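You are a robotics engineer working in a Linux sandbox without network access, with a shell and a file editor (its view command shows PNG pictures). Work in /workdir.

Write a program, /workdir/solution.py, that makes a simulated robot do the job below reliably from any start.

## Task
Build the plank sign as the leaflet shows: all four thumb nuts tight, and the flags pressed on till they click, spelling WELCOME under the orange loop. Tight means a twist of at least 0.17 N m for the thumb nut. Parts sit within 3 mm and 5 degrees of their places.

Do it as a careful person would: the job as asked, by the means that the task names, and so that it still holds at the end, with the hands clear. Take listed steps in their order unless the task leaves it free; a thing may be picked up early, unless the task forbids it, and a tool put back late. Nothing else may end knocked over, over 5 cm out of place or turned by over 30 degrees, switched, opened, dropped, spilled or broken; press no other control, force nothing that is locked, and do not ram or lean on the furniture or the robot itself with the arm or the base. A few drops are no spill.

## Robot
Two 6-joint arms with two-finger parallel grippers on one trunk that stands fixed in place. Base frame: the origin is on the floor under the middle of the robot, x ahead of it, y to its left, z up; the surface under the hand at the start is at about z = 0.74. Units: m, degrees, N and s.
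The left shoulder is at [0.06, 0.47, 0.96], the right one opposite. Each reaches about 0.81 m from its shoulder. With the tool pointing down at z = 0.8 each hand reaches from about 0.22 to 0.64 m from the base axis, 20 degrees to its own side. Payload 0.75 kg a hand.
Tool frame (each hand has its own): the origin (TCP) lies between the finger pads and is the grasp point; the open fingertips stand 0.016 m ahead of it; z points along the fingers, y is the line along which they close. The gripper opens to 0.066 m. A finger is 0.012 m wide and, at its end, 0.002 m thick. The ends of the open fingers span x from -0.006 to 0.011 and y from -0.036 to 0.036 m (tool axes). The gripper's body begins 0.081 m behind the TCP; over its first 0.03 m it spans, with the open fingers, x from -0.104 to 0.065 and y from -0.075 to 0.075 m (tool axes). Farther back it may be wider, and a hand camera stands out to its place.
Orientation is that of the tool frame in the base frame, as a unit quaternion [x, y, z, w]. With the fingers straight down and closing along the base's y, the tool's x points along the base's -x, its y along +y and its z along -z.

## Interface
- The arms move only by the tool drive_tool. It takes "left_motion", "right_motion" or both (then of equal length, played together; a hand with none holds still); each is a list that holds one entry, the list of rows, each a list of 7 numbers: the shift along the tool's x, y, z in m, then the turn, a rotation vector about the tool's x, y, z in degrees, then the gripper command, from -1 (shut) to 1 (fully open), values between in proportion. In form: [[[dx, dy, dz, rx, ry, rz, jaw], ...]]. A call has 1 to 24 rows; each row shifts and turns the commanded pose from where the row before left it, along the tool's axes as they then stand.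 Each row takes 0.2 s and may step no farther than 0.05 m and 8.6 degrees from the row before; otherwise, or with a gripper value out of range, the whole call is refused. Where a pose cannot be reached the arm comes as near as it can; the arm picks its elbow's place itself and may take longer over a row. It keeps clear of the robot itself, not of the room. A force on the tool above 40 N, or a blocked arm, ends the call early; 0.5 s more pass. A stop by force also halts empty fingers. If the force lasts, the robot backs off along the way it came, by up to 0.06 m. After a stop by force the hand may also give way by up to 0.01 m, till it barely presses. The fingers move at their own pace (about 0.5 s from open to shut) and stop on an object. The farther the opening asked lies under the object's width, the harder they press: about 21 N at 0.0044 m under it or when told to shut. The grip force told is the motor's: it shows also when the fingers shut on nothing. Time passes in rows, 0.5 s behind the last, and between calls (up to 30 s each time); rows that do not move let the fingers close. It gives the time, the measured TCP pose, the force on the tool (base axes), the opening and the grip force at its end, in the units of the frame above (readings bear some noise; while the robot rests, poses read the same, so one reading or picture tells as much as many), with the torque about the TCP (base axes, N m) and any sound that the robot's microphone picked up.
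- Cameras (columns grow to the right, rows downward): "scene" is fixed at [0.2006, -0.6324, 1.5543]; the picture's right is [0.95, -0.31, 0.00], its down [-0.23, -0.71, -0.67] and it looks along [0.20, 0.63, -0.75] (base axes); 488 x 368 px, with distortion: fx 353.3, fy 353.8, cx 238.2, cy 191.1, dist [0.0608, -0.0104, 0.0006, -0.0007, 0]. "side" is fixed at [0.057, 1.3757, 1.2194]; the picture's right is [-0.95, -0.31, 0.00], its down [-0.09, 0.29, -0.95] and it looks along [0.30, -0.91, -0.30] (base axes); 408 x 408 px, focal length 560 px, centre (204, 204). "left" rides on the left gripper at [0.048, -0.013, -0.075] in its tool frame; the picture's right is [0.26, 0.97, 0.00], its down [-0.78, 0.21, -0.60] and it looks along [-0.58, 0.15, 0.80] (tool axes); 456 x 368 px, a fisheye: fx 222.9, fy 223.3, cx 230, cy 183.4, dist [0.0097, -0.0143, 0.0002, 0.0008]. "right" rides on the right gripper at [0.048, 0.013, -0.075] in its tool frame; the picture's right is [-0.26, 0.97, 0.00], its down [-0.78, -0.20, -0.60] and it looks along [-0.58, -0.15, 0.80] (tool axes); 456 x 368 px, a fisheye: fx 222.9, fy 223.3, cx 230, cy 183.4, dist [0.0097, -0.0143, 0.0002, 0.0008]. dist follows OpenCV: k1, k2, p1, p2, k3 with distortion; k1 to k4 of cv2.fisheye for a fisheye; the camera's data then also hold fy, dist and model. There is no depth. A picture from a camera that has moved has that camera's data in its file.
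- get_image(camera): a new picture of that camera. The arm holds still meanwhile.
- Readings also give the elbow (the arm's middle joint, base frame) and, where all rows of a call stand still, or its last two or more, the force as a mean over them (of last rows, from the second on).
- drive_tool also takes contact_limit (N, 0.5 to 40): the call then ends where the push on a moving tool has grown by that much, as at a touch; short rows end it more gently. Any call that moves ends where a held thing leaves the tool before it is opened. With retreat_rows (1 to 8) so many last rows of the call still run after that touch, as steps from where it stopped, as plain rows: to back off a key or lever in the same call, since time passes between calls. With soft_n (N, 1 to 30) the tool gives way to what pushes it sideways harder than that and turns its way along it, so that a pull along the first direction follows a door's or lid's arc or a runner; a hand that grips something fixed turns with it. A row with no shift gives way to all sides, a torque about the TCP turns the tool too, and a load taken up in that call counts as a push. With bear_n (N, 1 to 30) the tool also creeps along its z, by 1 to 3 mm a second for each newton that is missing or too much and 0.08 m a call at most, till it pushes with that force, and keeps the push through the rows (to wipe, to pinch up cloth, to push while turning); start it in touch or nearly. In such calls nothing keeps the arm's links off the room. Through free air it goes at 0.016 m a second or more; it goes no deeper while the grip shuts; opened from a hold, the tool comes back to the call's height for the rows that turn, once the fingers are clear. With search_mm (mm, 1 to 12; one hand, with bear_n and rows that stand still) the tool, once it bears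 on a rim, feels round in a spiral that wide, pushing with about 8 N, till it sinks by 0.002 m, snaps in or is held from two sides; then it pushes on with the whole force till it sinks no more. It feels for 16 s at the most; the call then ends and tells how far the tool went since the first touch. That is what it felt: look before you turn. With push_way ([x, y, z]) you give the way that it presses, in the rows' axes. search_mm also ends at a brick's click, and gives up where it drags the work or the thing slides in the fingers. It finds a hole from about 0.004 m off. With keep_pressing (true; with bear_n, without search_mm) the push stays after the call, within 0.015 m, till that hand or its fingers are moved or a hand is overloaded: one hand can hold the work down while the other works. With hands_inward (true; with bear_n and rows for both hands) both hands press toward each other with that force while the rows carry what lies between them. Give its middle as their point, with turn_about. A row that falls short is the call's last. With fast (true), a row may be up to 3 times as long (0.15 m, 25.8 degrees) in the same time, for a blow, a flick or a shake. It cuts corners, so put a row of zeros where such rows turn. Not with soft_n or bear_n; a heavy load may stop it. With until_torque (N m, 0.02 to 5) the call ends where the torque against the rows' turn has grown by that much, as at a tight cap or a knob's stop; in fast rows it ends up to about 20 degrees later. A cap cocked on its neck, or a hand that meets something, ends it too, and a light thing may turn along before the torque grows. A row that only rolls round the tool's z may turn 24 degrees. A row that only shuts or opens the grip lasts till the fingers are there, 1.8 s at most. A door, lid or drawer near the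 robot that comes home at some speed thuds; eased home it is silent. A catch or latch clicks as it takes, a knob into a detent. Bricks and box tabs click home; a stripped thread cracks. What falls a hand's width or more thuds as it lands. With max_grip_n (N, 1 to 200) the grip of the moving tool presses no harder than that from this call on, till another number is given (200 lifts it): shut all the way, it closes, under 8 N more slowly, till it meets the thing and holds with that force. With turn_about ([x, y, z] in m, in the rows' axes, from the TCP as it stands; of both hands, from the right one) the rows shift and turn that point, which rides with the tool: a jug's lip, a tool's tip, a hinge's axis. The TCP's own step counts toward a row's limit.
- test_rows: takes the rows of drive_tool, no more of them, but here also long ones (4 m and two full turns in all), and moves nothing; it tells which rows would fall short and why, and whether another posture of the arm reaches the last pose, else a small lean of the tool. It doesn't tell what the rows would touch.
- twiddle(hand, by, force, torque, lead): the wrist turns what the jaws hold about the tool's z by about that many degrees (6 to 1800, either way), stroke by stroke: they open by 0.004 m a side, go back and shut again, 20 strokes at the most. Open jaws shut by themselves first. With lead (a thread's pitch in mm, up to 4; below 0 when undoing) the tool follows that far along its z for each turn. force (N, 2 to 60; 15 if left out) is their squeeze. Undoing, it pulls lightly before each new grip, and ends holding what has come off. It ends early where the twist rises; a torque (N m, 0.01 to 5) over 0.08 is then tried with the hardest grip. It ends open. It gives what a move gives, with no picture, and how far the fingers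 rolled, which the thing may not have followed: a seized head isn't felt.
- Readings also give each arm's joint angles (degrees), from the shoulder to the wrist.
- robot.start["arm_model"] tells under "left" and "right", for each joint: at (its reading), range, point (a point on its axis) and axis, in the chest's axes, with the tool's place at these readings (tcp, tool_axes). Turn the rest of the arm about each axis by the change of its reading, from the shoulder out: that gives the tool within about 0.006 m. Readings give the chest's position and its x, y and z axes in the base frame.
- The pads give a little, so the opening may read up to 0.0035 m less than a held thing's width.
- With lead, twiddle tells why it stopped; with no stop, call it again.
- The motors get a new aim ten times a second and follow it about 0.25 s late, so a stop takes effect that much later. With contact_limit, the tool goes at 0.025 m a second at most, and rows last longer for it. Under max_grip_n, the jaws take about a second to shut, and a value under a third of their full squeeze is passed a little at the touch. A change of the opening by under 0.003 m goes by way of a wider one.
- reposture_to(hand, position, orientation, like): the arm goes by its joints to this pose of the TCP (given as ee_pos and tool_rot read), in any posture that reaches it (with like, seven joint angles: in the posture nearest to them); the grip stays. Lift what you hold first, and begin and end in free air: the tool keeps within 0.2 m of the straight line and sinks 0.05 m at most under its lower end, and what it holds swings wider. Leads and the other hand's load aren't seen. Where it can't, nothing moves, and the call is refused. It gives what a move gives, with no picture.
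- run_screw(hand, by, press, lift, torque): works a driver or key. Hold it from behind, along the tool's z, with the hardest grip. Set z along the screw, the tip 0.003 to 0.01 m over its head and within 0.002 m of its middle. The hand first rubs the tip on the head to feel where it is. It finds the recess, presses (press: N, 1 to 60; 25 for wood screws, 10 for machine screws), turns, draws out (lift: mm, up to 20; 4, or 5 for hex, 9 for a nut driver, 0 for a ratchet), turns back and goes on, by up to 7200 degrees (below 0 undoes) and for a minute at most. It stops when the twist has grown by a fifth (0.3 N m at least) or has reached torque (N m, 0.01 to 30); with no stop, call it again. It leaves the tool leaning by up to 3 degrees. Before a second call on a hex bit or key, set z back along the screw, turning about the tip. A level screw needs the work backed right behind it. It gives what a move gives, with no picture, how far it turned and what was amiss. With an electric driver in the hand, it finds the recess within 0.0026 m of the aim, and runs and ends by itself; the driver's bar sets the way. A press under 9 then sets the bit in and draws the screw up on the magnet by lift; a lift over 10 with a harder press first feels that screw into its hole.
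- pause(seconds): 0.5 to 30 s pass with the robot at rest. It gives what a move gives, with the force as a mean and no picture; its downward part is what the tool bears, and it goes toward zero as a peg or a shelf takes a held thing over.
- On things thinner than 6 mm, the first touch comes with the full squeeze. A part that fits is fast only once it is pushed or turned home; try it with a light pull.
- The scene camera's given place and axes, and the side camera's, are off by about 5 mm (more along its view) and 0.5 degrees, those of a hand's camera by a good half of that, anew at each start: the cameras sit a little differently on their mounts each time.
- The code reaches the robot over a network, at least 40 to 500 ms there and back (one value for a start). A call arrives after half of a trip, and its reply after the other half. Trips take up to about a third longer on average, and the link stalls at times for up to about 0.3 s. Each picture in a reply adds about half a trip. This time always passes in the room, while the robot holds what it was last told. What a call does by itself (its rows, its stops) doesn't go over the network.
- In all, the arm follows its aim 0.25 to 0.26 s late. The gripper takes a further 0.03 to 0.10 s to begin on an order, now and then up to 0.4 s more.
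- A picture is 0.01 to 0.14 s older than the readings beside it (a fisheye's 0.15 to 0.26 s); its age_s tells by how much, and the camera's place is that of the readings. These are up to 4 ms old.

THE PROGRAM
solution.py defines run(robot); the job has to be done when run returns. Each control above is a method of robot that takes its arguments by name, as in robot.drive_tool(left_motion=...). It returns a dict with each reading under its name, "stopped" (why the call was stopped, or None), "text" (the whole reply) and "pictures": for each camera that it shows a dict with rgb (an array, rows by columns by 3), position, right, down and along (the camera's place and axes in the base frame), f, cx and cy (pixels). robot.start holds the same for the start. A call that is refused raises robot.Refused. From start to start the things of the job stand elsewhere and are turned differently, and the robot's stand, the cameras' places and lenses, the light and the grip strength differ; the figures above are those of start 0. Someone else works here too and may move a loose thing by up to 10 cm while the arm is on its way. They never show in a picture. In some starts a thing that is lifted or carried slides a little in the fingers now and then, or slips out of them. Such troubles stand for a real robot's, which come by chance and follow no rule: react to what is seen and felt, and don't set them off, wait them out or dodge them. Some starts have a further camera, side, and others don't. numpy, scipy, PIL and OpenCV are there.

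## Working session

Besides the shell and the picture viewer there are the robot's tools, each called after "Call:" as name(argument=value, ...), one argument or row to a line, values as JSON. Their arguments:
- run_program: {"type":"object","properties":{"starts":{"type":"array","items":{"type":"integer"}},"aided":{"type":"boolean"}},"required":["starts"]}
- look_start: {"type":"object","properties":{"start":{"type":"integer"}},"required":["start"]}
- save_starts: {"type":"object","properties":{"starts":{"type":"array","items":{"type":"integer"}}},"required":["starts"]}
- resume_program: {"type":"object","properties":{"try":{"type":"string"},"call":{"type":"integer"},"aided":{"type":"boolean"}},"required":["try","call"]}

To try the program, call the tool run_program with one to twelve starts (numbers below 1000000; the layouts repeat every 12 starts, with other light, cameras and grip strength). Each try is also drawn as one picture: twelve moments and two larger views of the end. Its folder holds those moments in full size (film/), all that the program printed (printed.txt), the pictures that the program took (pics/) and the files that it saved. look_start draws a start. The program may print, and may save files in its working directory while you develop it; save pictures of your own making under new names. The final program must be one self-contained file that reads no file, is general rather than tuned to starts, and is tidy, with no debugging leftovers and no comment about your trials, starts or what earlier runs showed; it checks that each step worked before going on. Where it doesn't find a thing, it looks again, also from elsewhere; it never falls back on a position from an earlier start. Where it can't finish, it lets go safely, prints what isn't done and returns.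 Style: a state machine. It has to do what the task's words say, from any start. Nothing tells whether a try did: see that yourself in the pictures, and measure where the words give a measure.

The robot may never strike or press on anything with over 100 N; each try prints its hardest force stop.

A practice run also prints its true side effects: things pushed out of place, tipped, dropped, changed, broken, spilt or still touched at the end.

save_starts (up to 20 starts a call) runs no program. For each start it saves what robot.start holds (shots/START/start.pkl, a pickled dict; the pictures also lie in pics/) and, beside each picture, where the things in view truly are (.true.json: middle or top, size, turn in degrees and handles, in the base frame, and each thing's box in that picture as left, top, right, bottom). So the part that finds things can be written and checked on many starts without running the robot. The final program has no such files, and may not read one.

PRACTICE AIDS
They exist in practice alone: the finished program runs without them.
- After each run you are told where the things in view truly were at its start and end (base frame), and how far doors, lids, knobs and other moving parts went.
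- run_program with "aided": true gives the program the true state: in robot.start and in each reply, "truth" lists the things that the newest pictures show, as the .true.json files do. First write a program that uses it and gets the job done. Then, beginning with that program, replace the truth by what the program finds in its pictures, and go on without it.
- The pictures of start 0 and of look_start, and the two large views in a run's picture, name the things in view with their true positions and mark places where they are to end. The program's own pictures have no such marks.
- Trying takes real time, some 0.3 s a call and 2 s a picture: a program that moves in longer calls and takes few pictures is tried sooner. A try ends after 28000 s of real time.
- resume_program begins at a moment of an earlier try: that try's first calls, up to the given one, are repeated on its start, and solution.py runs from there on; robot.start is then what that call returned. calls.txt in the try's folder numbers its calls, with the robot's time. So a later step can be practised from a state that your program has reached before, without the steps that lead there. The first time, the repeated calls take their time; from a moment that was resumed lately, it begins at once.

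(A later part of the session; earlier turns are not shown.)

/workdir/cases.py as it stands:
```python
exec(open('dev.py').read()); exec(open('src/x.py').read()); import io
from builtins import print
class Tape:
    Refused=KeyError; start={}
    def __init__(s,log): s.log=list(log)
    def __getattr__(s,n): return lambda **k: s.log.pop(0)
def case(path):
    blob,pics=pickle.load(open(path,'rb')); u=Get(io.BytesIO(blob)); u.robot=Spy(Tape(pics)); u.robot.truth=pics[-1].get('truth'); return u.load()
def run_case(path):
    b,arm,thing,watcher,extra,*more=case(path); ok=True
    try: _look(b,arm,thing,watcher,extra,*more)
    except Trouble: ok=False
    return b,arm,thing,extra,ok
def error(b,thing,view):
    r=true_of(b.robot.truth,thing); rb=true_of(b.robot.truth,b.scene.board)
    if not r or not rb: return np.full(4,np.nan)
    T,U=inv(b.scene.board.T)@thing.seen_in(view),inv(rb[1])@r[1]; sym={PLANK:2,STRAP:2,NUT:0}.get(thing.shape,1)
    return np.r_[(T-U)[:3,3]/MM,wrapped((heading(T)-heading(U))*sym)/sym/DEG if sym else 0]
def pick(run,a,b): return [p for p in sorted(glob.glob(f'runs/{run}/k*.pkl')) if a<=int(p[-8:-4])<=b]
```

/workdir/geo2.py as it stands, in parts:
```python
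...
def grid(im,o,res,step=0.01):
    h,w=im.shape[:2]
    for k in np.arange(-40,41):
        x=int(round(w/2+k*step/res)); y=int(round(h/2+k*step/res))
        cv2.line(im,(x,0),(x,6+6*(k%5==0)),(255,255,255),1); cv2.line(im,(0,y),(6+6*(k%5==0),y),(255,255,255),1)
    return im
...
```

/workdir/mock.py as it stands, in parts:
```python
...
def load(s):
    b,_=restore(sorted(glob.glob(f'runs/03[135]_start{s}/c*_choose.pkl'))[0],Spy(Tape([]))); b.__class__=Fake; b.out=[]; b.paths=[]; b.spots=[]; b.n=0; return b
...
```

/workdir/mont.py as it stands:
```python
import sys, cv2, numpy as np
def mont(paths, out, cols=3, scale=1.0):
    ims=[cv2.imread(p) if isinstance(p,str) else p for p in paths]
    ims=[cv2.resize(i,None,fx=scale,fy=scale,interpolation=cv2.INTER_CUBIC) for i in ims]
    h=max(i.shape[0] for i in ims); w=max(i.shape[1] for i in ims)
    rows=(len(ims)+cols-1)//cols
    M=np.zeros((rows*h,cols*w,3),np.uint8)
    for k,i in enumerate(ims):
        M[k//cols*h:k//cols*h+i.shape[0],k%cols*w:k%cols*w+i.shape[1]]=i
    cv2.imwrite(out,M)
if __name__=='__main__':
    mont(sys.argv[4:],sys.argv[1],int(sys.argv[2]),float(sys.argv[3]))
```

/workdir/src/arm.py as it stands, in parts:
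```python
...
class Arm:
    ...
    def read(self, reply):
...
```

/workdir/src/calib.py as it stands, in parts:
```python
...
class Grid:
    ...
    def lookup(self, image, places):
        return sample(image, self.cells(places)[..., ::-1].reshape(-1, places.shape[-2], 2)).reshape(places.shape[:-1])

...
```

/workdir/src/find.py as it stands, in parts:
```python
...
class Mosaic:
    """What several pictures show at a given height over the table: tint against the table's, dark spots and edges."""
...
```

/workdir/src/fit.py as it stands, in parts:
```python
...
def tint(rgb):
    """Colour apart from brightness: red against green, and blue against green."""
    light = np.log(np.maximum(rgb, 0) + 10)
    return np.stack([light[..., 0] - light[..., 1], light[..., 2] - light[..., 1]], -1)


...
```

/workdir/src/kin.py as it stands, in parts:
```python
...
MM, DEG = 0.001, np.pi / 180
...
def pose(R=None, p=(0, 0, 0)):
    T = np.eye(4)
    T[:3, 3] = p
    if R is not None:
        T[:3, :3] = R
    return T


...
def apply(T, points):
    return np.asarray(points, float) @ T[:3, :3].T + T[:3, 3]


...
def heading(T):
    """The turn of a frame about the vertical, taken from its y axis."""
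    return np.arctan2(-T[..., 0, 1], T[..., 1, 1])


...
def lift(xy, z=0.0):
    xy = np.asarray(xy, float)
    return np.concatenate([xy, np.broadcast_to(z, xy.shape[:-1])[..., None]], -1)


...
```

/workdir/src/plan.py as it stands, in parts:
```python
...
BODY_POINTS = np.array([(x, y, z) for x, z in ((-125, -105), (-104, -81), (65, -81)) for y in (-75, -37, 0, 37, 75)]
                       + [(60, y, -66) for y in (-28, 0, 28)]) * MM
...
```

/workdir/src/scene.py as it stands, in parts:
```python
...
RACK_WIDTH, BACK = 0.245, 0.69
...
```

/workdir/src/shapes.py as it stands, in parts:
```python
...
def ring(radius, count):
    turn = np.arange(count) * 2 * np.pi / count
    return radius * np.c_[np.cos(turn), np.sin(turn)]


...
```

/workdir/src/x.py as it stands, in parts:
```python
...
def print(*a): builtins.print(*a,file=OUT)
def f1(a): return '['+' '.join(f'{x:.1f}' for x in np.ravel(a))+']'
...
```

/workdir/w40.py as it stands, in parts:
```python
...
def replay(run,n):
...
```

```bash
cd /workdir; sed -n '680,$p' runs/043_start79/out.txt | cut -c1-230; grep -n -B1 -A8 "fetch: the" runs/043_start8[0247]/out.txt | grep -E "look|FETCH|fetch:" | cut -c1-200;  grep -B3 "fetch: the" runs/043_start8[0247]/out.txt | cut -c1-200
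```

```text
1251 t=2180 CHOOSE
1251 t=2180 FETCH nut right tilt 37 open 16 cost 8.5 from [597.3 -39.4 752.8] to [487.8 -185.0 757.0] relay
  1254 look nut m1.00/17 mv[-0.2 2.3 -2.1 -0.0] err[-6.0 0.9 -1.8 0.0] F[-6.5 -2.8 3.4]
  1259 look nut m1.00/17 mv[1.3 2.4 3.2 0.0] err[-4.7 3.3 1.4 0.0] F[15.5 11.2 -6.3]
      shut 22.0 of 25.5 F[7.9 6.6 -2.6]
1262 t=2198 RELAY
1266 t=2207 CHOOSE
1266 t=2207 FETCH nut right tilt 0 open 16 cost 0.2 from [487.8 -185.0 757.0] to [396.7 -45.5 778.0] mount
  1268 look nut m1.00/22 mv[0.5 -2.4 -3.0 0.0] err[-4.7 0.5 -2.5 0.0] F[2.5 0.4 3.2]
  1270 look nut m0.95/20 mv[0.8 0.5 1.1 -0.0] err[-3.9 1.0 -1.4 0.0] F[1.4 0.5 3.8]
      shut 22.0 of 25.5 F[9.8 6.8 0.2]
1276 t=2220 PRESENT
   >1277  | stopped in row 8 (right hand): the held thing left the tool; the commanded pose is now the measured 
present: stopped in row 8 (right hand): the held thing left the tool; the commanded pose is now the measured one
1277 t=2222 RECOVER
1283 t=2230 SURVEY
    bo m0.91 pu m0.99 bl m0.89 gr m0.99 st m0.97 st m0.99 nu m0.98 nu m0.98 nu m1.00 L m1.00 E m0.98 C m0.98 E m0.98 M m0.96 O m0.95 W m0.98 nu m0.61 cpu 25
1324 t=2291 CHOOSE
1324 t=2291 FETCH nut right tilt 31 open 16 cost 7.0 from [704.3 -340.6 753.1] to [547.8 -285.0 757.0] relay
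  1326 look nut m0.46/18 mv[-1.6 2.0 1.3 0.0]  F[-15.4 -3.0 2.2]
fetch: the nut is not where it was
1326 t=2320 RECOVER
1329 t=2326 SURVEY
survey: not all parts are to be seen
    bo m0.93 pu m0.98 bl m0.88 gr m0.99 st m0.97 st m0.99 nu m0.98 nu m1.00 nu m1.00 L m0.98 E m0.99 E m0.98 M m0.97 O m0.97 C m0.97 W m0.98 cpu 24
1370 t=2387 RECOVER
1373 t=2415 SURVEY
    bo m0.90 pu m0.98 bl m0.86 gr m0.99 st m0.98 st m0.99 nu m1.00 nu m1.00 nu m0.99 L m0.99 O m0.99 E m0.99 C m0.99 E m0.98 M m0.93 W m0.97 cpu 24
1414 t=2476 CHOOSE
choose: the nut is not to be seen
1414 t=2476 RECOVER
1417 t=2503 SURVEY
    bo m0.91 pu m0.99 bl m0.88 gr m0.99 st m0.97 st m0.99 nu m1.00 nu m0.99 nu m1.00 L m1.00 C m0.99 O m0.98 E m1.00 E m0.99 M m0.96 W m0.95 nu m0.66 cpu 24
1458 t=2565 CHOOSE
1458 t=2565 FETCH nut right tilt 24 open 16 cost 6.0 from [686.8 -355.9 753.0] to [547.8 -285.0 757.0] relay
  1460 look nut m0.60/19 mv[1.7 0.8 -0.6 -0.0]  F[-17.2 -2.0 1.3]
fetch: the nut is not where it was
1460 t=2593 RECOVER
1463 t=2599 SURVEY
    bo m0.87 pu m0.99 bl m0.89 gr m0.99 st m0.94 st m0.97 nu m1.00 nu m0.99 nu m0.99 L m0.99 C m0.98 E m0.98 E m0.97 O m0.95 M m0.95 W m0.96 nu m0.62 cpu 26
1504 t=2660 CHOOSE
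1504 t=2660 FETCH nut right tilt 31 open 16 cost 11.0 from [704.9 -341.1 753.1] to [547.8 -285.3 757.0] relay
  1506 look nut m0.53/19 mv[-1.5 1.9 2.3 0.0]  F[1.7 -0.2 3.9]
fetch: the nut is not where it was
1506 t=2692 RECOVER
1509 t=2697 SURVEY
survey: not all parts are to be seen
    bo m0.91 pu m0.99 bl m0.90 gr m0.99 st m0.99 st m0.99 nu m0.98 nu m0.98 nu m1.00 L m1.00 E m0.98 C m0.97 E m0.98 M m0.97 O m0.95 W m0.97 cpu 30
1550 t=2759 RECOVER
1553 t=2792 SURVEY
    bo m0.92 pu m0.98 bl m0.87 gr m0.99 st m0.94 st m0.99 nu m0.98 nu m0.99 nu m1.00 L m0.98 E m0.98 O m0.99 E m0.97 C m0.96 M m0.96 W m0.98 nu m0.73 cpu 26
1594 t=2854 CHOOSE
1594 t=2854 FETCH nut right tilt 0 open 16 cost 0.2 from [513.5 -223.6 757.1] to [396.1 -44.4 779.8] mount
  1596 look nutUP m1.00/22 mv[1.4 1.8 -2.4 0.0] err[-4.1 0.2 -1.8 0.0] tilt 180 F[0.7 0.7 4.0]
  1598 look nutUP m1.00/20 mv[-0.1 0.3 0.8 -0.0] err[-4.2 0.5 -1.0 0.0] tilt 180 F[-10.4 -6.2 2.7]
1598 t=2884 CHOOSE
1598 t=2884 FETCH nut right tilt 31 open 18 cost 0.4 from [514.8 -221.5 755.5] to [514.8 -221.5 755.5] relay turn
  1600 look nutUP m1.00/24 mv[0.5 -2.1 2.2 0.0] err[-3.6 -1.6 1.2 0.0] tilt 180 F[2.5 1.3 3.4]
  1603 look nutUP m1.00/24 mv[-0.0 0.2 -0.3 0.0] err[-3.7 -1.4 0.9 0.0] tilt 180 F[7.9 2.7 -6.4]
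      shut 22.0 of 25.5 F[2.6 1.1 3.5]
1605 t=2907 TURN_OVER
   >1606  | stopped in row 9 (right hand): the held thing left the tool; the commanded pose is now the measured 
turn_over: stopped in row 9 (right hand): the held thing left the tool; the commanded pose is now the measured one
1606 t=2909 RECOVER
runs/043_start80/out.txt-670-  1085 look W m0.25/55 mv[-3.1 -14.0 3.8 0.7] err[-27.6 37.7 1.4 0.5] F[-0.3 0.2 3.7]
runs/043_start80/out.txt:671:fetch: the W is not where it was
runs/043_start80/out.txt-676-1129 t=1959 FETCH W right tilt 0 open 16 cost 5.4 from [386.3 -558.5 751.9] to [293.8 -16.2 773.8] relay
runs/043_start80/out.txt-677-  1131 look W m1.00/55 mv[0.0 -2.3 -2.4 0.4] err[1.4 0.4 -2.5 0.8] F[-0.5 0.7 2.7]
runs/043_start80/out.txt-678-  1133 look W m1.00/55 mv[-0.1 -0.2 0.4 -0.3] err[1.4 0.2 -2.1 0.5] F[1.7 -0.5 5.0]
runs/043_start82/out.txt-736-  1164 look E m0.13/54 mv[6.5 4.2 -2.2 -1.3]  F[-3.3 0.5 4.0]
runs/043_start82/out.txt:737:fetch: the E is not where it was
runs/043_start82/out.txt-742-1208 t=2238 FETCH E right tilt 0 open 16 cost 5.3 from [427.4 -496.7 752.2] to [285.4 -23.9 773.8] relay
runs/043_start82/out.txt-743-  1210 look E m0.85/54 mv[2.6 1.0 -2.2 -0.6]  F[-2.3 1.1 2.4]
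runs/043_start82/out.txt-744-  1213 look E m0.94/54 mv[0.3 0.2 0.4 0.8]  F[-7.6 0.4 3.7]
runs/043_start84/out.txt-162-  354 look nut m0.07/21 mv[-2.5 -1.9 -0.5 -0.0] err[-30.3 48.9 0.3 0.0] F[-3.1 -3.2 2.9]
runs/043_start84/out.txt:163:fetch: the nut is not where it was
runs/043_start84/out.txt-168-398 t=956 FETCH nut right tilt 8 open 16 cost 4.7 from [425.5 -78.4 756.8] to [294.2 43.0 775.0] relay
runs/043_start84/out.txt-169-  400 look nut m1.00/21 mv[1.6 1.8 -3.1 -0.0] err[1.1 0.3 -2.7 0.0] F[1.6 1.9 4.3]
runs/043_start84/out.txt-170-  402 look nut m1.00/19 mv[-0.2 0.1 1.6 0.0] err[0.8 0.4 -1.2 0.0] F[-6.9 -7.8 3.6]
runs/043_start87/out.txt-150-  302 look nut m0.36/21 mv[-3.3 -3.8 -0.3 -0.0]  F[0.2 -0.6 4.1]
runs/043_start87/out.txt:151:fetch: the nut is not where it was
runs/043_start87/out.txt-156-346 t=812 FETCH nut right tilt 0 open 16 cost 4.6 from [431.7 -182.4 756.9] to [324.6 -10.7 774.8] relay
runs/043_start87/out.txt-157-  348 look nut m1.00/21 mv[1.9 1.3 -3.2 0.0] err[-0.4 -1.0 -2.8 0.0] F[0.7 1.8 3.8]
runs/043_start87/out.txt-158-  350 look nut m1.00/19 mv[0.4 -0.1 1.4 -0.0] err[-0.0 -1.2 -1.4 0.0] F[-7.8 -6.7 4.0]
runs/043_start80/out.txt-1081 t=1884 FETCH W right tilt 0 open 16 cost 5.3 from [360.1 -508.1 751.8] to [293.3 -17.7 772.0] relay
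runs/043_start80/out.txt-  1083 look W m1.00/55 mv[0.3 -1.5 -2.2 -0.5] err[1.5 -0.3 -2.4 -0.2] F[1.5 -0.4 4.9]
runs/043_start80/out.txt-  1085 look W m0.25/55 mv[-3.1 -14.0 3.8 0.7] err[-27.6 37.7 1.4 0.5] F[-0.3 0.2 3.7]
runs/043_start80/out.txt:fetch: the W is not where it was
--
runs/043_start82/out.txt-1161 t=2157 CHOOSE
runs/043_start82/out.txt-1161 t=2157 FETCH E right tilt 0 open 16 cost 5.3 from [498.4 -499.4 752.3] to [284.8 -23.3 774.0] relay
runs/043_start82/out.txt-  1164 look E m0.13/54 mv[6.5 4.2 -2.2 -1.3]  F[-3.3 0.5 4.0]
runs/043_start82/out.txt:fetch: the E is not where it was
--
runs/043_start84/out.txt-351 t=853 CHOOSE
runs/043_start84/out.txt-351 t=853 FETCH nut right tilt 8 open 16 cost 4.8 from [383.2 -135.2 757.3] to [293.7 42.5 774.0] relay
runs/043_start84/out.txt-  354 look nut m0.07/21 mv[-2.5 -1.9 -0.5 -0.0] err[-30.3 48.9 0.3 0.0] F[-3.1 -3.2 2.9]
runs/043_start84/out.txt:fetch: the nut is not where it was
--
runs/043_start87/out.txt-300 t=723 CHOOSE
runs/043_start87/out.txt-300 t=723 FETCH nut right tilt 0 open 16 cost 4.5 from [379.5 -127.0 757.0] to [325.7 -11.4 771.8] relay
runs/043_start87/out.txt-  302 look nut m0.36/21 mv[-3.3 -3.8 -0.3 -0.0]  F[0.2 -0.6 4.1]
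runs/043_start87/out.txt:fetch: the nut is not where it was
```

```bash
cd /workdir; cat w40.py; ls runs/043_start79/ | grep survey; ls runs/043_start81 | grep survey
```

```text
exec(open('cases.py').read())
def replay(run,n):
    L=pickle.load(open(f'runs/{run}/l{n:04d}_survey.pkl','rb'))
    class Tape2(Tape):
        def __getattr__(s,n):
            def f(**k):
                while s.log and s.log[0]['kind']!='get_image': s.last=s.log.pop(0)['reply']
                return s.log.pop(0)['reply'] if n=='get_image' else s.last
            return f
    b,st=restore(f'runs/{run}/c{n:04d}_survey.pkl',Spy(Tape2(L)))
    truth={}
    for l in L:
        for t in l['reply'].get('truth') or []: truth[t['name'],tuple(t['centre'])]=t
    return b,st,list(truth.values())
if __name__=='__main__':
    b,st,truth=replay(sys.argv[1],int(sys.argv[2]))
    _sift=Scene.sift
    def sift(s,names):
        for t in s.loose:
            r=true_of(truth,t); print(t.name[:3],f's{t.score:.2f} m{t.match:.2f}/{t.support:.0f}',f1(t.T[:3,3]/MM),f1((t.T-r[1])[:3,3]/MM) if r else '?')
        _sift(s,names)
    Scene.sift=sift
    _fl=Mosaic.flags
    def flags(s,l,a):
        r=_fl(s,l,a); print([(x,round(float(sc),2),f1(T[:2,3]/MM)) for x,(sc,T) in zip(l,r)]); return r
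    Mosaic.flags=flags
    _nu=Mosaic.nuts
    def nuts(s,a,c):
        r=_nu(s,a,c); print([(round(float(sc),2),f1(T[:2,3]/MM)) for (sc,T) in r]); cv2.imwrite('/tmp/mos.png',np.dstack([128+s.tint[...,1]*150,128+s.dark*400,128+s.tint[...,0]*150]).clip(0,255).astype(np.uint8)[::-1,::-1]); return r
    Mosaic.nuts=nuts
    try: st()
    except Trouble as e: print(e)
    print([(t['name'][:5],t['centre'][:2],t['tilt']) for t in truth if 'nut' in t['name'] or 'cream' in t['name']])
    pickle.dump([(v.rgb.astype(np.uint8),v.T,v.f,v.c) for v in LAST],open('/tmp/views.pkl','wb'))
c0000_survey.pkl
c1283_survey.pkl
c1329_survey.pkl
c1373_survey.pkl
c1417_survey.pkl
c1463_survey.pkl
c1509_survey.pkl
c1553_survey.pkl
l0000_survey.pkl
l1283_survey.pkl
l1329_survey.pkl
l1373_survey.pkl
l1417_survey.pkl
l1463_survey.pkl
l1509_survey.pkl
l1553_survey.pkl
c0000_survey.pkl
c0114_survey.pkl
c0161_survey.pkl
c0211_survey.pkl
c0258_survey.pkl
c0305_survey.pkl
c0352_survey.pkl
c0399_survey.pkl
l0000_survey.pkl
l0114_survey.pkl
l0161_survey.pkl
l0211_survey.pkl
l0258_survey.pkl
l0305_survey.pkl
l0352_survey.pkl
l0399_survey.pkl
```

```bash
cd /workdir; (python3 w40.py 043_start79 1283 > /tmp/r1.txt 2>&1 &  python3 w40.py 043_start79 1373 > /tmp/r2.txt 2>&1; wait); grep -v -E "^[WELCOM] s|^\[\('" /tmp/r1.txt /tmp/r2.txt -h | cut -c1-250; grep -h "thumb" /tmp/r1.txt; P=runs/043_start79; python3 mont.py /tmp/a.png 2 0.9 $P/o1326.jpg $P/o1596.jpg
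```

```text
[(0.73, '[513.2 -223.2]'), (0.61, '[706.8 -340.0]'), (0.52, '[687.6 -356.0]')]
nut s0.73 m0.55/85 [513.6 -223.3 756.9] [-5.4 -1.3 0.4]
nut s0.61 m0.61/80 [704.3 -340.6 753.1] ?
[(0.73, '[513.2 -223.2]'), (0.59, '[710.0 -340.0]'), (0.54, '[391.6 -45.6]')]
nut s0.73 m0.51/77 [513.6 -223.6 757.0] [-5.4 -1.6 0.5]
nut s0.59 m0.58/72 [706.5 -341.0 753.1] ?
[('thumb', [0.317, -0.034], 0), ('thumb', [0.35, 0.25], 0), ('thumb', [0.519, -0.222], 180), ('thumb', [0.433, 0.241], 0), ('cream', [0.374, -0.204], 0)]
```

View /tmp/a.png

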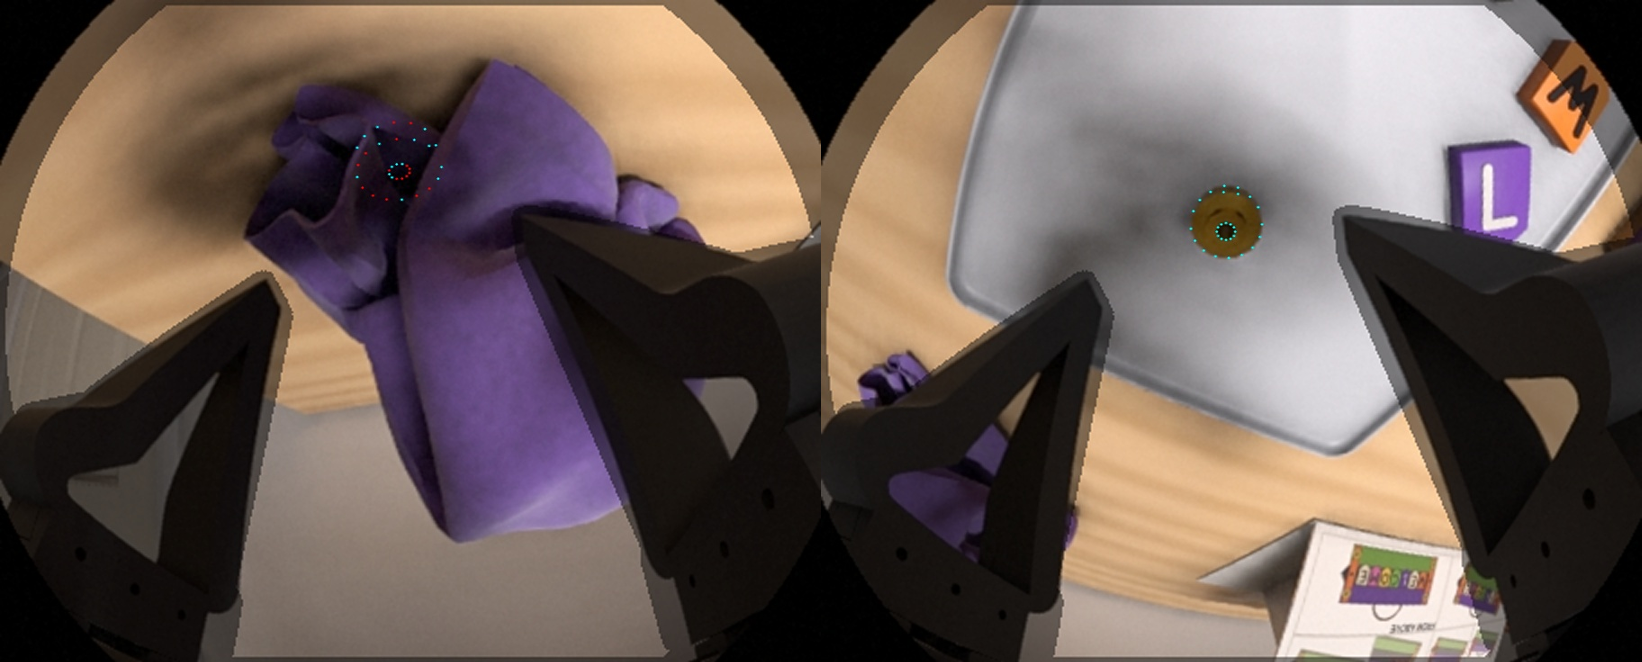

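```bash
cd /workdir; cat cases.py | head -30; cat > w47.py <<'EOF'
exec(open('w40.py').read().split("if __name__")[0])
class Done(Exception): pass
_nu=Mosaic.nuts
def nuts(s,a,c):
    r=_nu(s,a,c+2)
    for sc,T in r:
        P=apply(T,lift(np.r_[ring(7*MM,12),ring(9.5*MM,16)]))
        t=[np.mean(s.grid.lookup(np.ascontiguousarray(s.tint[...,k]),P)) for k in (0,1)]
        near=[x for x in truth if 'nut' in x['name'] and np.hypot(*(T[:2,3]-x['centre'][:2]))<.02]
        print(run,n,f's{sc:.2f}',f1(T[:2,3]/MM),f'tint {t[0]:.2f} {t[1]:.2f}',f'TRUE {near[0]["tilt"]}' if near else 'false',flush=True)
    raise Done
Mosaic.nuts=nuts
for f in sys.argv[1:]:
    run,n=f.split('/')[1],int(f.split('/')[2][1:5])
    try:
        b,st,truth=replay(run,n); st()
    except Done: pass
    except Exception as e: print(run,n,'error',repr(e)[:80])
EOF
export OMP_NUM_THREADS=1; nohup python3 w47.py runs/043_start79/c1283_survey.pkl runs/043_start8[0-7]/c0000_survey.pkl runs/037_start{56,57,58,59,60,62}/c0000_survey.pkl > /tmp/nutstats.txt 2>&1 &
cat > w48.py <<'EOF'
exec(open('w40.py').read().split("if __name__")[0])
b,st,truth=replay('043_start81',114)
print(b.scene.board.T[:3,3],heading(b.scene.board.T)/DEG)
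_b=Mosaic.boards
def boards(s,a):
    for al in (a,s.seen&(s.grid.places[...,0]<BACK)):
        r=_b(s,al); print([(sc,f1(T[:2,3]/MM),heading(T)/DEG) for sc,T in r])
    sys.exit()
Mosaic.boards=boards
st()
EOF
python3 w48.py; ls runs/043_start81/pics | sed -n '60,75p'
```

```text
exec(open('dev.py').read()); exec(open('src/x.py').read()); import io
from builtins import print
class Tape:
    Refused=KeyError; start={}
    def __init__(s,log): s.log=list(log)
    def __getattr__(s,n): return lambda **k: s.log.pop(0)
def case(path):
    blob,pics=pickle.load(open(path,'rb')); u=Get(io.BytesIO(blob)); u.robot=Spy(Tape(pics)); u.robot.truth=pics[-1].get('truth'); return u.load()
def run_case(path):
    b,arm,thing,watcher,extra,*more=case(path); ok=True
    try: _look(b,arm,thing,watcher,extra,*more)
    except Trouble: ok=False
    return b,arm,thing,extra,ok
def error(b,thing,view):
    r=true_of(b.robot.truth,thing); rb=true_of(b.robot.truth,b.scene.board)
    if not r or not rb: return np.full(4,np.nan)
    T,U=inv(b.scene.board.T)@thing.seen_in(view),inv(rb[1])@r[1]; sym={PLANK:2,STRAP:2,NUT:0}.get(thing.shape,1)
    return np.r_[(T-U)[:3,3]/MM,wrapped((heading(T)-heading(U))*sym)/sym/DEG if sym else 0]
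def pick(run,a,b): return [p for p in sorted(glob.glob(f'runs/{run}/k*.pkl')) if a<=int(p[-8:-4])<=b]
[0.4 0.1 0.8] -89.68433332895914
[(0.8483537435531616, '[401.2 634.4]', np.float64(173.7408834476255))]
[(1.2223953008651733, '[358.0 90.4]', np.float64(-89.73640352591595))]
087_left.png
096_left.json
096_left.png
100_right.json
100_right.png
104_right.json
104_right.png
119_right.json
119_right.png
123_left.json
123_left.png
125_left.json
125_left.png
139_left.json
139_left.png
141_left.json
```

```bash
cd /workdir; cat w45.py | head -20; P=runs/043_start81; ls $P/pics/*.png | sed -n '38,52p' | tr '\n' ' '; python3 mont.py /tmp/a.png 3 1.2 $(ls $P/pics/*_left.png | awk -F'[/_]' '$5>=123 && $5<=160' | head -6)
```

```text
# list a clean run's pictures with call numbers, times and tool places
import sys,glob,json,numpy as np,re
run=sys.argv[1]; a,b=int(sys.argv[2]),int(sys.argv[3])
calls=[l.split() for l in open(f'runs/{run}/calls.txt')]; imgs=[c for c in calls if c[3]=='get_image']
pics=sorted([p for p in glob.glob(f'runs/{run}/pics/*.png') if not p.split('/')[-1].startswith('000')],key=lambda p:int(p.split('/')[-1].split('_')[0]))
print(len(imgs),len(pics)); out=[]
for c,p in zip(imgs,pics):
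    if a<=int(c[0])<=b:
        j=json.load(open(p[:-3]+'json')); P=np.array(j['position']); out.append(f"{c[0]}:{p.split('/')[-1][:-4]}@{P[0]*1000:.0f},{P[1]*1000:.0f},{P[2]*1000:.0f}")
print(' '.join(out))
runs/043_start81/pics/141_left.png runs/043_start81/pics/143_left.png runs/043_start81/pics/145_left.png runs/043_start81/pics/148_left.png runs/043_start81/pics/150_left.png runs/043_start81/pics/152_left.png runs/043_start81/pics/154_left.png runs/043_start81/pics/156_left.png runs/043_start81/pics/159_left.png runs/043_start81/pics/162_right.png runs/043_start81/pics/164_right.png runs/043_start81/pics/166_right.png runs/043_start81/pics/169_right.png runs/043_start81/pics/171_right.png runs/043_start81/pics/173_right.png 
```

View /tmp/a.png

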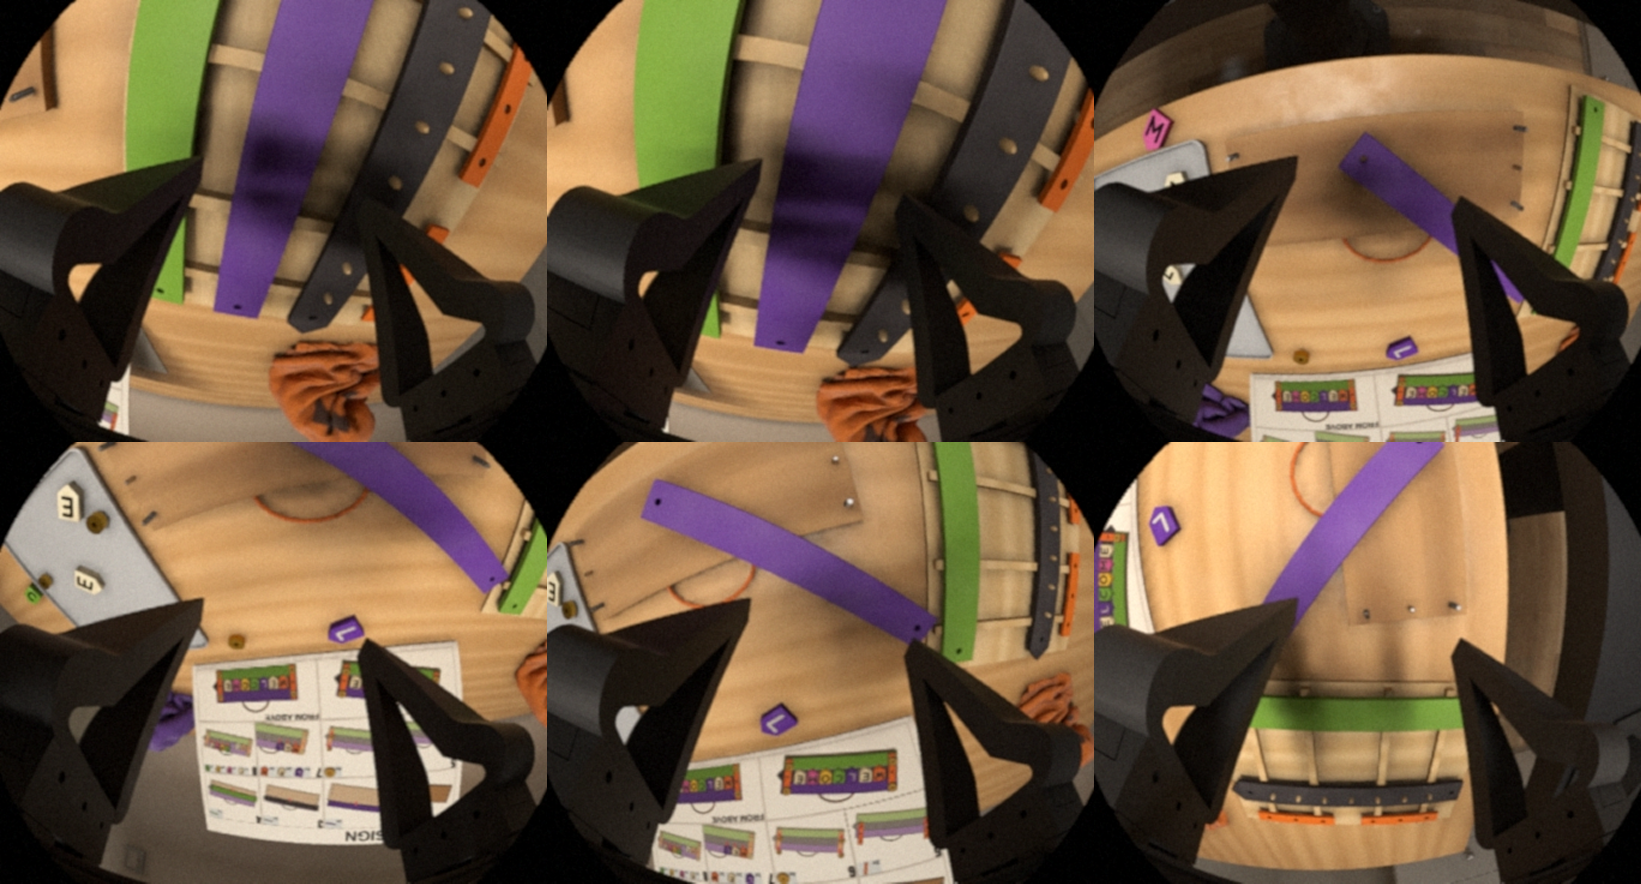

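```bash
cd /workdir; cat > w49.py <<'EOF'
exec(open('cases.py').read())
for f in sorted(glob.glob('runs/0[34]*/l*.pkl')):
    run=f.split('/')[1]
    if run not in RUNS if 'RUNS' in globals() else False: continue
EOF
grep -l "out of reach" runs/0[34]*/out.txt | while read f; do echo $f $(grep -c "out of reach" $f) $(grep -m1 "out of reach" $f | cut -c1-170); done
cat > w49.py <<'EOF'
exec(open('cases.py').read())
np.set_printoptions(precision=3)
for f in sorted(glob.glob('runs/043_start83/l*_drag.pkl')):
    L=pickle.load(open(f,'rb')); r=L[-1]['reply']
    if 'out of reach' not in r['text']: continue
    T=pose(Rot.from_quat(r['right_tool_rot']).as_matrix(),r['right_ee_pos']); P=apply(T,BODY_POINTS)
    print(T[:3,3],heading(T)/DEG,'elbow',r['right_elbow'],np.array(r['right_joint angles']),'closest body',P[P[:,0].argmin()])
print([l for l in r['text'].split('\n') if 'reach' in l])
EOF
python3 w49.py; sed -n 75,200p src/plan.py; cat /tmp/nutstats.txt | head -50
```

```text
runs/033_start33/out.txt 1 >1203 right hand out of reach, approached as far as the arm can: row 1 (row 1: the arm can't take that pose from this posture; short by 0.0 m and 3.0 degree |
runs/033_start39/out.txt 1 >508 left hand out of reach, approached as far as the arm can: row 1 (row 1: the arm can't take that pose from this posture; short by 0.0 m and 3.0 degrees |
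runs/033_start42/out.txt 1 >636 left hand out of reach, approached as far as the arm can: row 12 (row 12: the arm would meet the other arm; short by 0.015 m and 5.0 degrees) |
runs/043_start83/out.txt 8 >84 right hand out of reach, approached as far as the arm can: row 3 (row 3: the arm would meet the robot's body; short by 0.005 m and 0.0 degrees) |
[0.231 0.027 0.806] 65.28646797918685 elbow [0.1451, -0.2359, 1.1371] [70.1 43.4  0.  72.7  2.7 62.   3.7] closest body [ 0.138 -0.004  0.888]
[0.228 0.026 0.812] 66.94577490521091 elbow [0.143, -0.2381, 1.142] [70.3 42.3  0.  73.3  2.8 62.4  2.1] closest body [ 0.136 -0.009  0.894]
[0.228 0.025 0.813] 66.94882822615403 elbow [0.143, -0.2391, 1.1417] [70.3 42.2  0.  73.5  3.  62.3  2.1] closest body [ 0.135 -0.009  0.895]
[0.228 0.025 0.815] 66.9404008972237 elbow [0.1429, -0.239, 1.1429] [70.3 42.   0.  73.2  2.9 63.   2. ] closest body [ 0.136 -0.009  0.898]
[0.228 0.025 0.813] 66.94757828979833 elbow [0.1431, -0.2389, 1.1419] [70.3 42.2  0.  73.5  3.  62.4  2. ] closest body [ 0.136 -0.009  0.895]
[0.228 0.026 0.811] 66.78996020814469 elbow [0.143, -0.238, 1.1409] [70.3 42.4  0.  73.4  2.9 62.2  2.2] closest body [ 0.136 -0.008  0.894]
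[0.227 0.026 0.814] 66.94456975842769 elbow [0.142, -0.2389, 1.1429] [70.5 42.1  0.  73.3  2.9 62.7  2.2] closest body [ 0.135 -0.008  0.897]
[0.228 0.025 0.814] 67.10472750670664 elbow [0.1429, -0.239, 1.143] [70.3 42.1  0.  73.6  2.8 62.5  2. ] closest body [ 0.136 -0.01   0.896]
["right hand out of reach, approached as far as the arm can: row 2 (row 2: the arm would meet the robot's body; short by 0.005 m and 0.0 degrees)"]
        if usable.any():
            room = self.scene.clearance(apply(T, grasps.points[usable]), part).min(1)
            cost[usable] += np.where(room > -2 * MM, (np.maximum(5 * MM - room, 0) / (1.5 * MM)) ** 2, np.inf)
        return cost

    def taking(self, arm, part, T):
        costs = GRASPS[part.shape].taking
        return costs + self.effort(arm, part, stance(T), costs, FARTHEST - 5 * MM)

    def mounting(self, arm, part, seat):
        """For each grasp the cost of mounting the part with it, and the pose that the part then has on the board."""
        grasps, board = GRASPS[part.shape], level(self.scene.board.T)
        seats, costs = [seat @ flat(0, 0, 0, turn) for turn in ALIKE_TURNS[part.shape]], []
        for turned in seats:
            T = raised(board @ turned, DROPS[part.shape])
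            cost = grasps.mounting + self.effort(arm, part, T, grasps.mounting)
            to_camera = (T @ grasps.T)[:, :3, 0]
            if part.shape in (PLANK, ARROW):
                costs.append(np.where(to_camera[:, 1] * arm.outward < 0, cost, np.inf))
            elif part.shape is NUT and (T - board)[1, 3] * arm.outward < 0:
                costs.append(cost + np.inf)
            else:
                costs.append(cost + 0.7 * (1 + to_camera @ unit(T[:3, 3] - board[:3, 3])))
        return np.min(costs, axis=0), [seats[k] for k in np.argmin(costs, axis=0)]

    @staticmethod
    def best(transfers):
        """The cheapest transfer for which the arm has the postures."""
        for transfer in sorted(transfers, key=lambda transfer: transfer.cost):
            cost, arm, part, grasp, place, _ = transfer
            if np.isfinite(cost) and all(arm.posture(raised(T, height) @ grasp.T) is not None
                                         for T in (stance(part.T), place) for height in (0, HOVER)):
                return transfer

    def on_seat(self, part, seat):
        """The hand and the grasp with which to go on with a part that lies on its seat already."""
        options = []
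        for arm in self.arms:
            costs, seats = self.mounting(arm, part, seat)
            place = self.scene.board.T @ seats[costs.argmin()]
            options.append(Transfer(costs.min(), arm, part, GRASPS[part.shape].all[costs.argmin()], place, MOUNT))
        return min(options, key=lambda transfer: transfer.cost)

    def to_seat(self, parts, seat):
        """The next transfer that brings one of these parts to its seat."""
        direct, mounting = [], {arm: self.mounting(arm, parts[0], seat) for arm in self.arms}
        if not any(np.isfinite(costs).any() for costs, _ in mounting.values()):
            return None
        for part in parts:
            for arm, (costs, seats) in mounting.items():
                direct += [Transfer(cost, arm, part, grasp, self.scene.board.T @ turned, MOUNT) for cost, grasp, turned
                           in zip(costs + self.taking(arm, part, part.T), GRASPS[part.shape].all, seats)]
        direct = self.best(direct)
        if direct and direct.cost < RELAY_COST + 2:
            return direct

        def onward(part, T):
            rest = min((costs + GRASPS[part.shape].taking + self.effort(arm, part, T, costs)).min()
                       for arm, (costs, _) in mounting.items())
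            return min(rest, 30 + 30 * np.hypot(T[0, 3] - 0.33, T[1, 3]))

        part = min(parts, key=lambda part: min(self.taking(arm, part, part.T).min() for arm in self.arms))
        return self.best(filter(None, (direct, self.aside(part, onward))))

    def turning(self, nut):
        """The transfer that swings a nut over where it lies, or one that lays it where there is room for that."""
        def swings(arm, T):
            return self.effort(arm, nut, level(T), GRASPS[NUT].taking).reshape(len(AROUND), -1).max(1)

        transfers = [self.aside(nut, lambda _, T: min(swings(arm, T).min() for arm in self.arms))]
        for arm in self.arms:
            for cost, yaw in zip(swings(arm, nut.T), AROUND):
                T = fingertips_at(UP * (4.3 * MM - NUT.height), yaw, min(TILTS))
                grasp = Grasp(T, 2 * NUT.radius, 0.044, 12 * MM)
                transfers.append(Transfer(cost, arm, nut, grasp, level(nut.T), TURN_OVER))
        return self.best(filter(None, transfers))

    def spots(self, part, shunned):
        """Free poses for a part: on the table, in the tray and on the outer planks of the sign."""
        scene, shape = self.scene, part.shape
        places = Grid((scene.front, scene.tray.corners[:, 1].min()), (0.58, scene.rack.T[1, 3]), 0.02).places
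        bearing = [other for other in scene.mounted if other.shape is PLANK]
        places = np.vstack([places.reshape(-1, 2)]
                           + [apply(plank.T, lift(np.outer(np.arange(-5, 6), (0.02, 0))))[:, :2] for plank in bearing])
        poses = np.array([flat(*place, z + shape.height, heading(scene.board.T) / DEG + yaw)
                          for place, z in zip(places, scene.floor(places)) for yaw in AROUND])
        outline = np.vstack([shape.outline + share * shape.sides for share in np.arange(0, 1, 0.02 / shape.lengths.max())])
        rim, core = (lift(points) @ poses[:, :3, :3].transpose(0, 2, 1) + poses[:, None, :3, 3]
                     for points in (np.r_[outline, outline * [1, 0]], np.clip(0.8 * shape.outline, -0.016, 0.016)))
        free = (np.ptp(scene.floor(core), axis=1) < 1 * MM) & (core[..., 0].min(1) > scene.front + 8 * MM)
        free &= rim[..., 0].max(1) < BACK - 0.04
        free &= scene.clearance(rim - UP * (shape.height - 6 * MM), part).min(1) > 7 * MM
        free &= (scene.rack.distance(rim).min(1) > 0.01) & (np.linalg.norm((poses - part.T)[:, :2, 3], axis=1) > 0.01)
        on_plank = np.any([plank.distance(poses[:, :3, 3]) < -0.019 for plank in bearing] + [free & False], axis=0)
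        free &= on_plank | (scene.board.distance(rim).min(1) > 0.015)
        for thing in shunned:
            free &= thing.distance(rim).min(1) > 0.035
        return poses[free]

    def aside(self, part, onward=None, shunned=()):
        """A transfer to a free spot; onward gives what the rest of the way costs from a pose."""
        grasps, poses, transfers = GRASPS[part.shape], self.spots(part, shunned), []
        if not len(poses):
            return None
        places = poses[:, :2, 3]
        near_part = np.linalg.norm(places - part.T[:2, 3], axis=1)
        shared = np.max([np.linalg.norm(places - arm.shoulder[:2], axis=1) for arm in self.arms], axis=0)
        handy = np.min([np.linalg.norm(places - arm.shoulder[:2], axis=1) for arm in self.arms], axis=0)
        chosen = np.r_[np.argsort(near_part + 3 * np.abs(handy - handy.clip(0.32, 0.5)))[:100], np.argsort(shared)[:200]]
        taking = {arm: self.taking(arm, part, part.T) for arm in self.arms}
        for k in np.unique(chosen):
            T, rest = poses[k], None
            for arm, costs in taking.items():
                costs = costs + self.effort(arm, part, T, np.where(costs < costs.min() + 8, 0, np.inf))
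                if np.isfinite(costs).any():
                    rest = rest or RELAY_COST + 2 * near_part[k] + (
                        onward(part, T) if onward else min(self.taking(other, part, T).min() for other in self.arms))
                    transfers.append(Transfer(costs.min() + rest, arm, part, grasps.all[costs.argmin()], T, RELAY))
        return self.best(transfers)
043_start79 1283 s0.73 [513.2 -223.2] tint 0.05 -0.48 TRUE 180
043_start79 1283 s0.61 [706.8 -340.0] tint 0.08 0.85 false
043_start79 1283 s0.52 [687.6 -356.0] tint 0.04 0.83 false
043_start79 1283 s0.50 [711.6 -383.2] tint 0.12 0.88 false
043_start79 1283 s0.47 [676.4 448.8] tint 0.23 -0.14 false
```

```bash
cd /workdir; grep TRUE /tmp/nutstats.txt | awk '{print $3,$7,$8,$10}' | tr '\n' ';'; echo; grep false /tmp/nutstats.txt | sort -k3 -r | awk '{print $1,$3,$4,$5,$7,$8}' | head -24; grep error /tmp/nutstats.txt; cat v/exp_turn.py
```

```text
s0.73 0.05 -0.48 180;s1.30 -0.06 -0.46 0;s1.00 0.10 -0.74 0;s0.95 0.10 -0.68 0;s0.94 0.10 -0.68 0;s1.25 -0.12 -0.10 0;s1.21 -0.06 -0.37 0;s1.12 0.00 -0.54 0;s0.77 0.10 -0.63 0;
043_start81 s0.62 [714.8 -335.2] 0.08 0.85
043_start79 s0.61 [706.8 -340.0] 0.08 0.85
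043_start80 s0.60 [542.0 336.8] -0.06 0.05
043_start80 s0.59 [692.4 -455.2] 0.06 0.75
043_start80 s0.56 [327.6 340.0] -0.07 0.07
043_start81 s0.56 [230.0 605.6] -0.12 0.23
043_start79 s0.52 [687.6 -356.0] 0.04 0.83
043_start80 s0.52 [487.6 336.8] -0.07 0.07
043_start81 s0.51 [492.4 367.2] -0.06 0.07
043_start79 s0.50 [711.6 -383.2] 0.12 0.88
043_start81 s0.49 [513.2 -52.0] 0.01 0.02
043_start79 s0.47 [676.4 448.8] 0.23 -0.14
_grip=Arm.grip
def grip(a,w):
    _grip(a,w)
    if TRACE[0]:
        v=a.picture(); t=[(t['centre'],t['tilt']) for t in b.robot.truth if 'nut' in t['name'] and np.hypot(t['centre'][0]-a.tool[0,3],t['centre'][1]-a.tool[1,3])<.06]
        cv2.imwrite(f'g{b.robot.n:04d}.jpg',draw(v)); print('      grip',w,'w',a.width,'tips',f1(apply(a.tool,(PAD,0,TIP))/MM),t,f1(a.force))
Arm.grip=grip; TRACE=[1]
state=b.choose; turns=0
while state and turns<5 and b.setbacks<6:
    name=state.__name__
    if name=='present':   # upright: flip it again for another trial
        b.set_down(b.origin); b.let_go(); b.part.lay(level(b.origin)); part=b.part
        tr=b.planner.turning(part); state=b.begin(tr); continue
    announce(b,name); state=b.step(state); turns+=name=='turn_over'
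```

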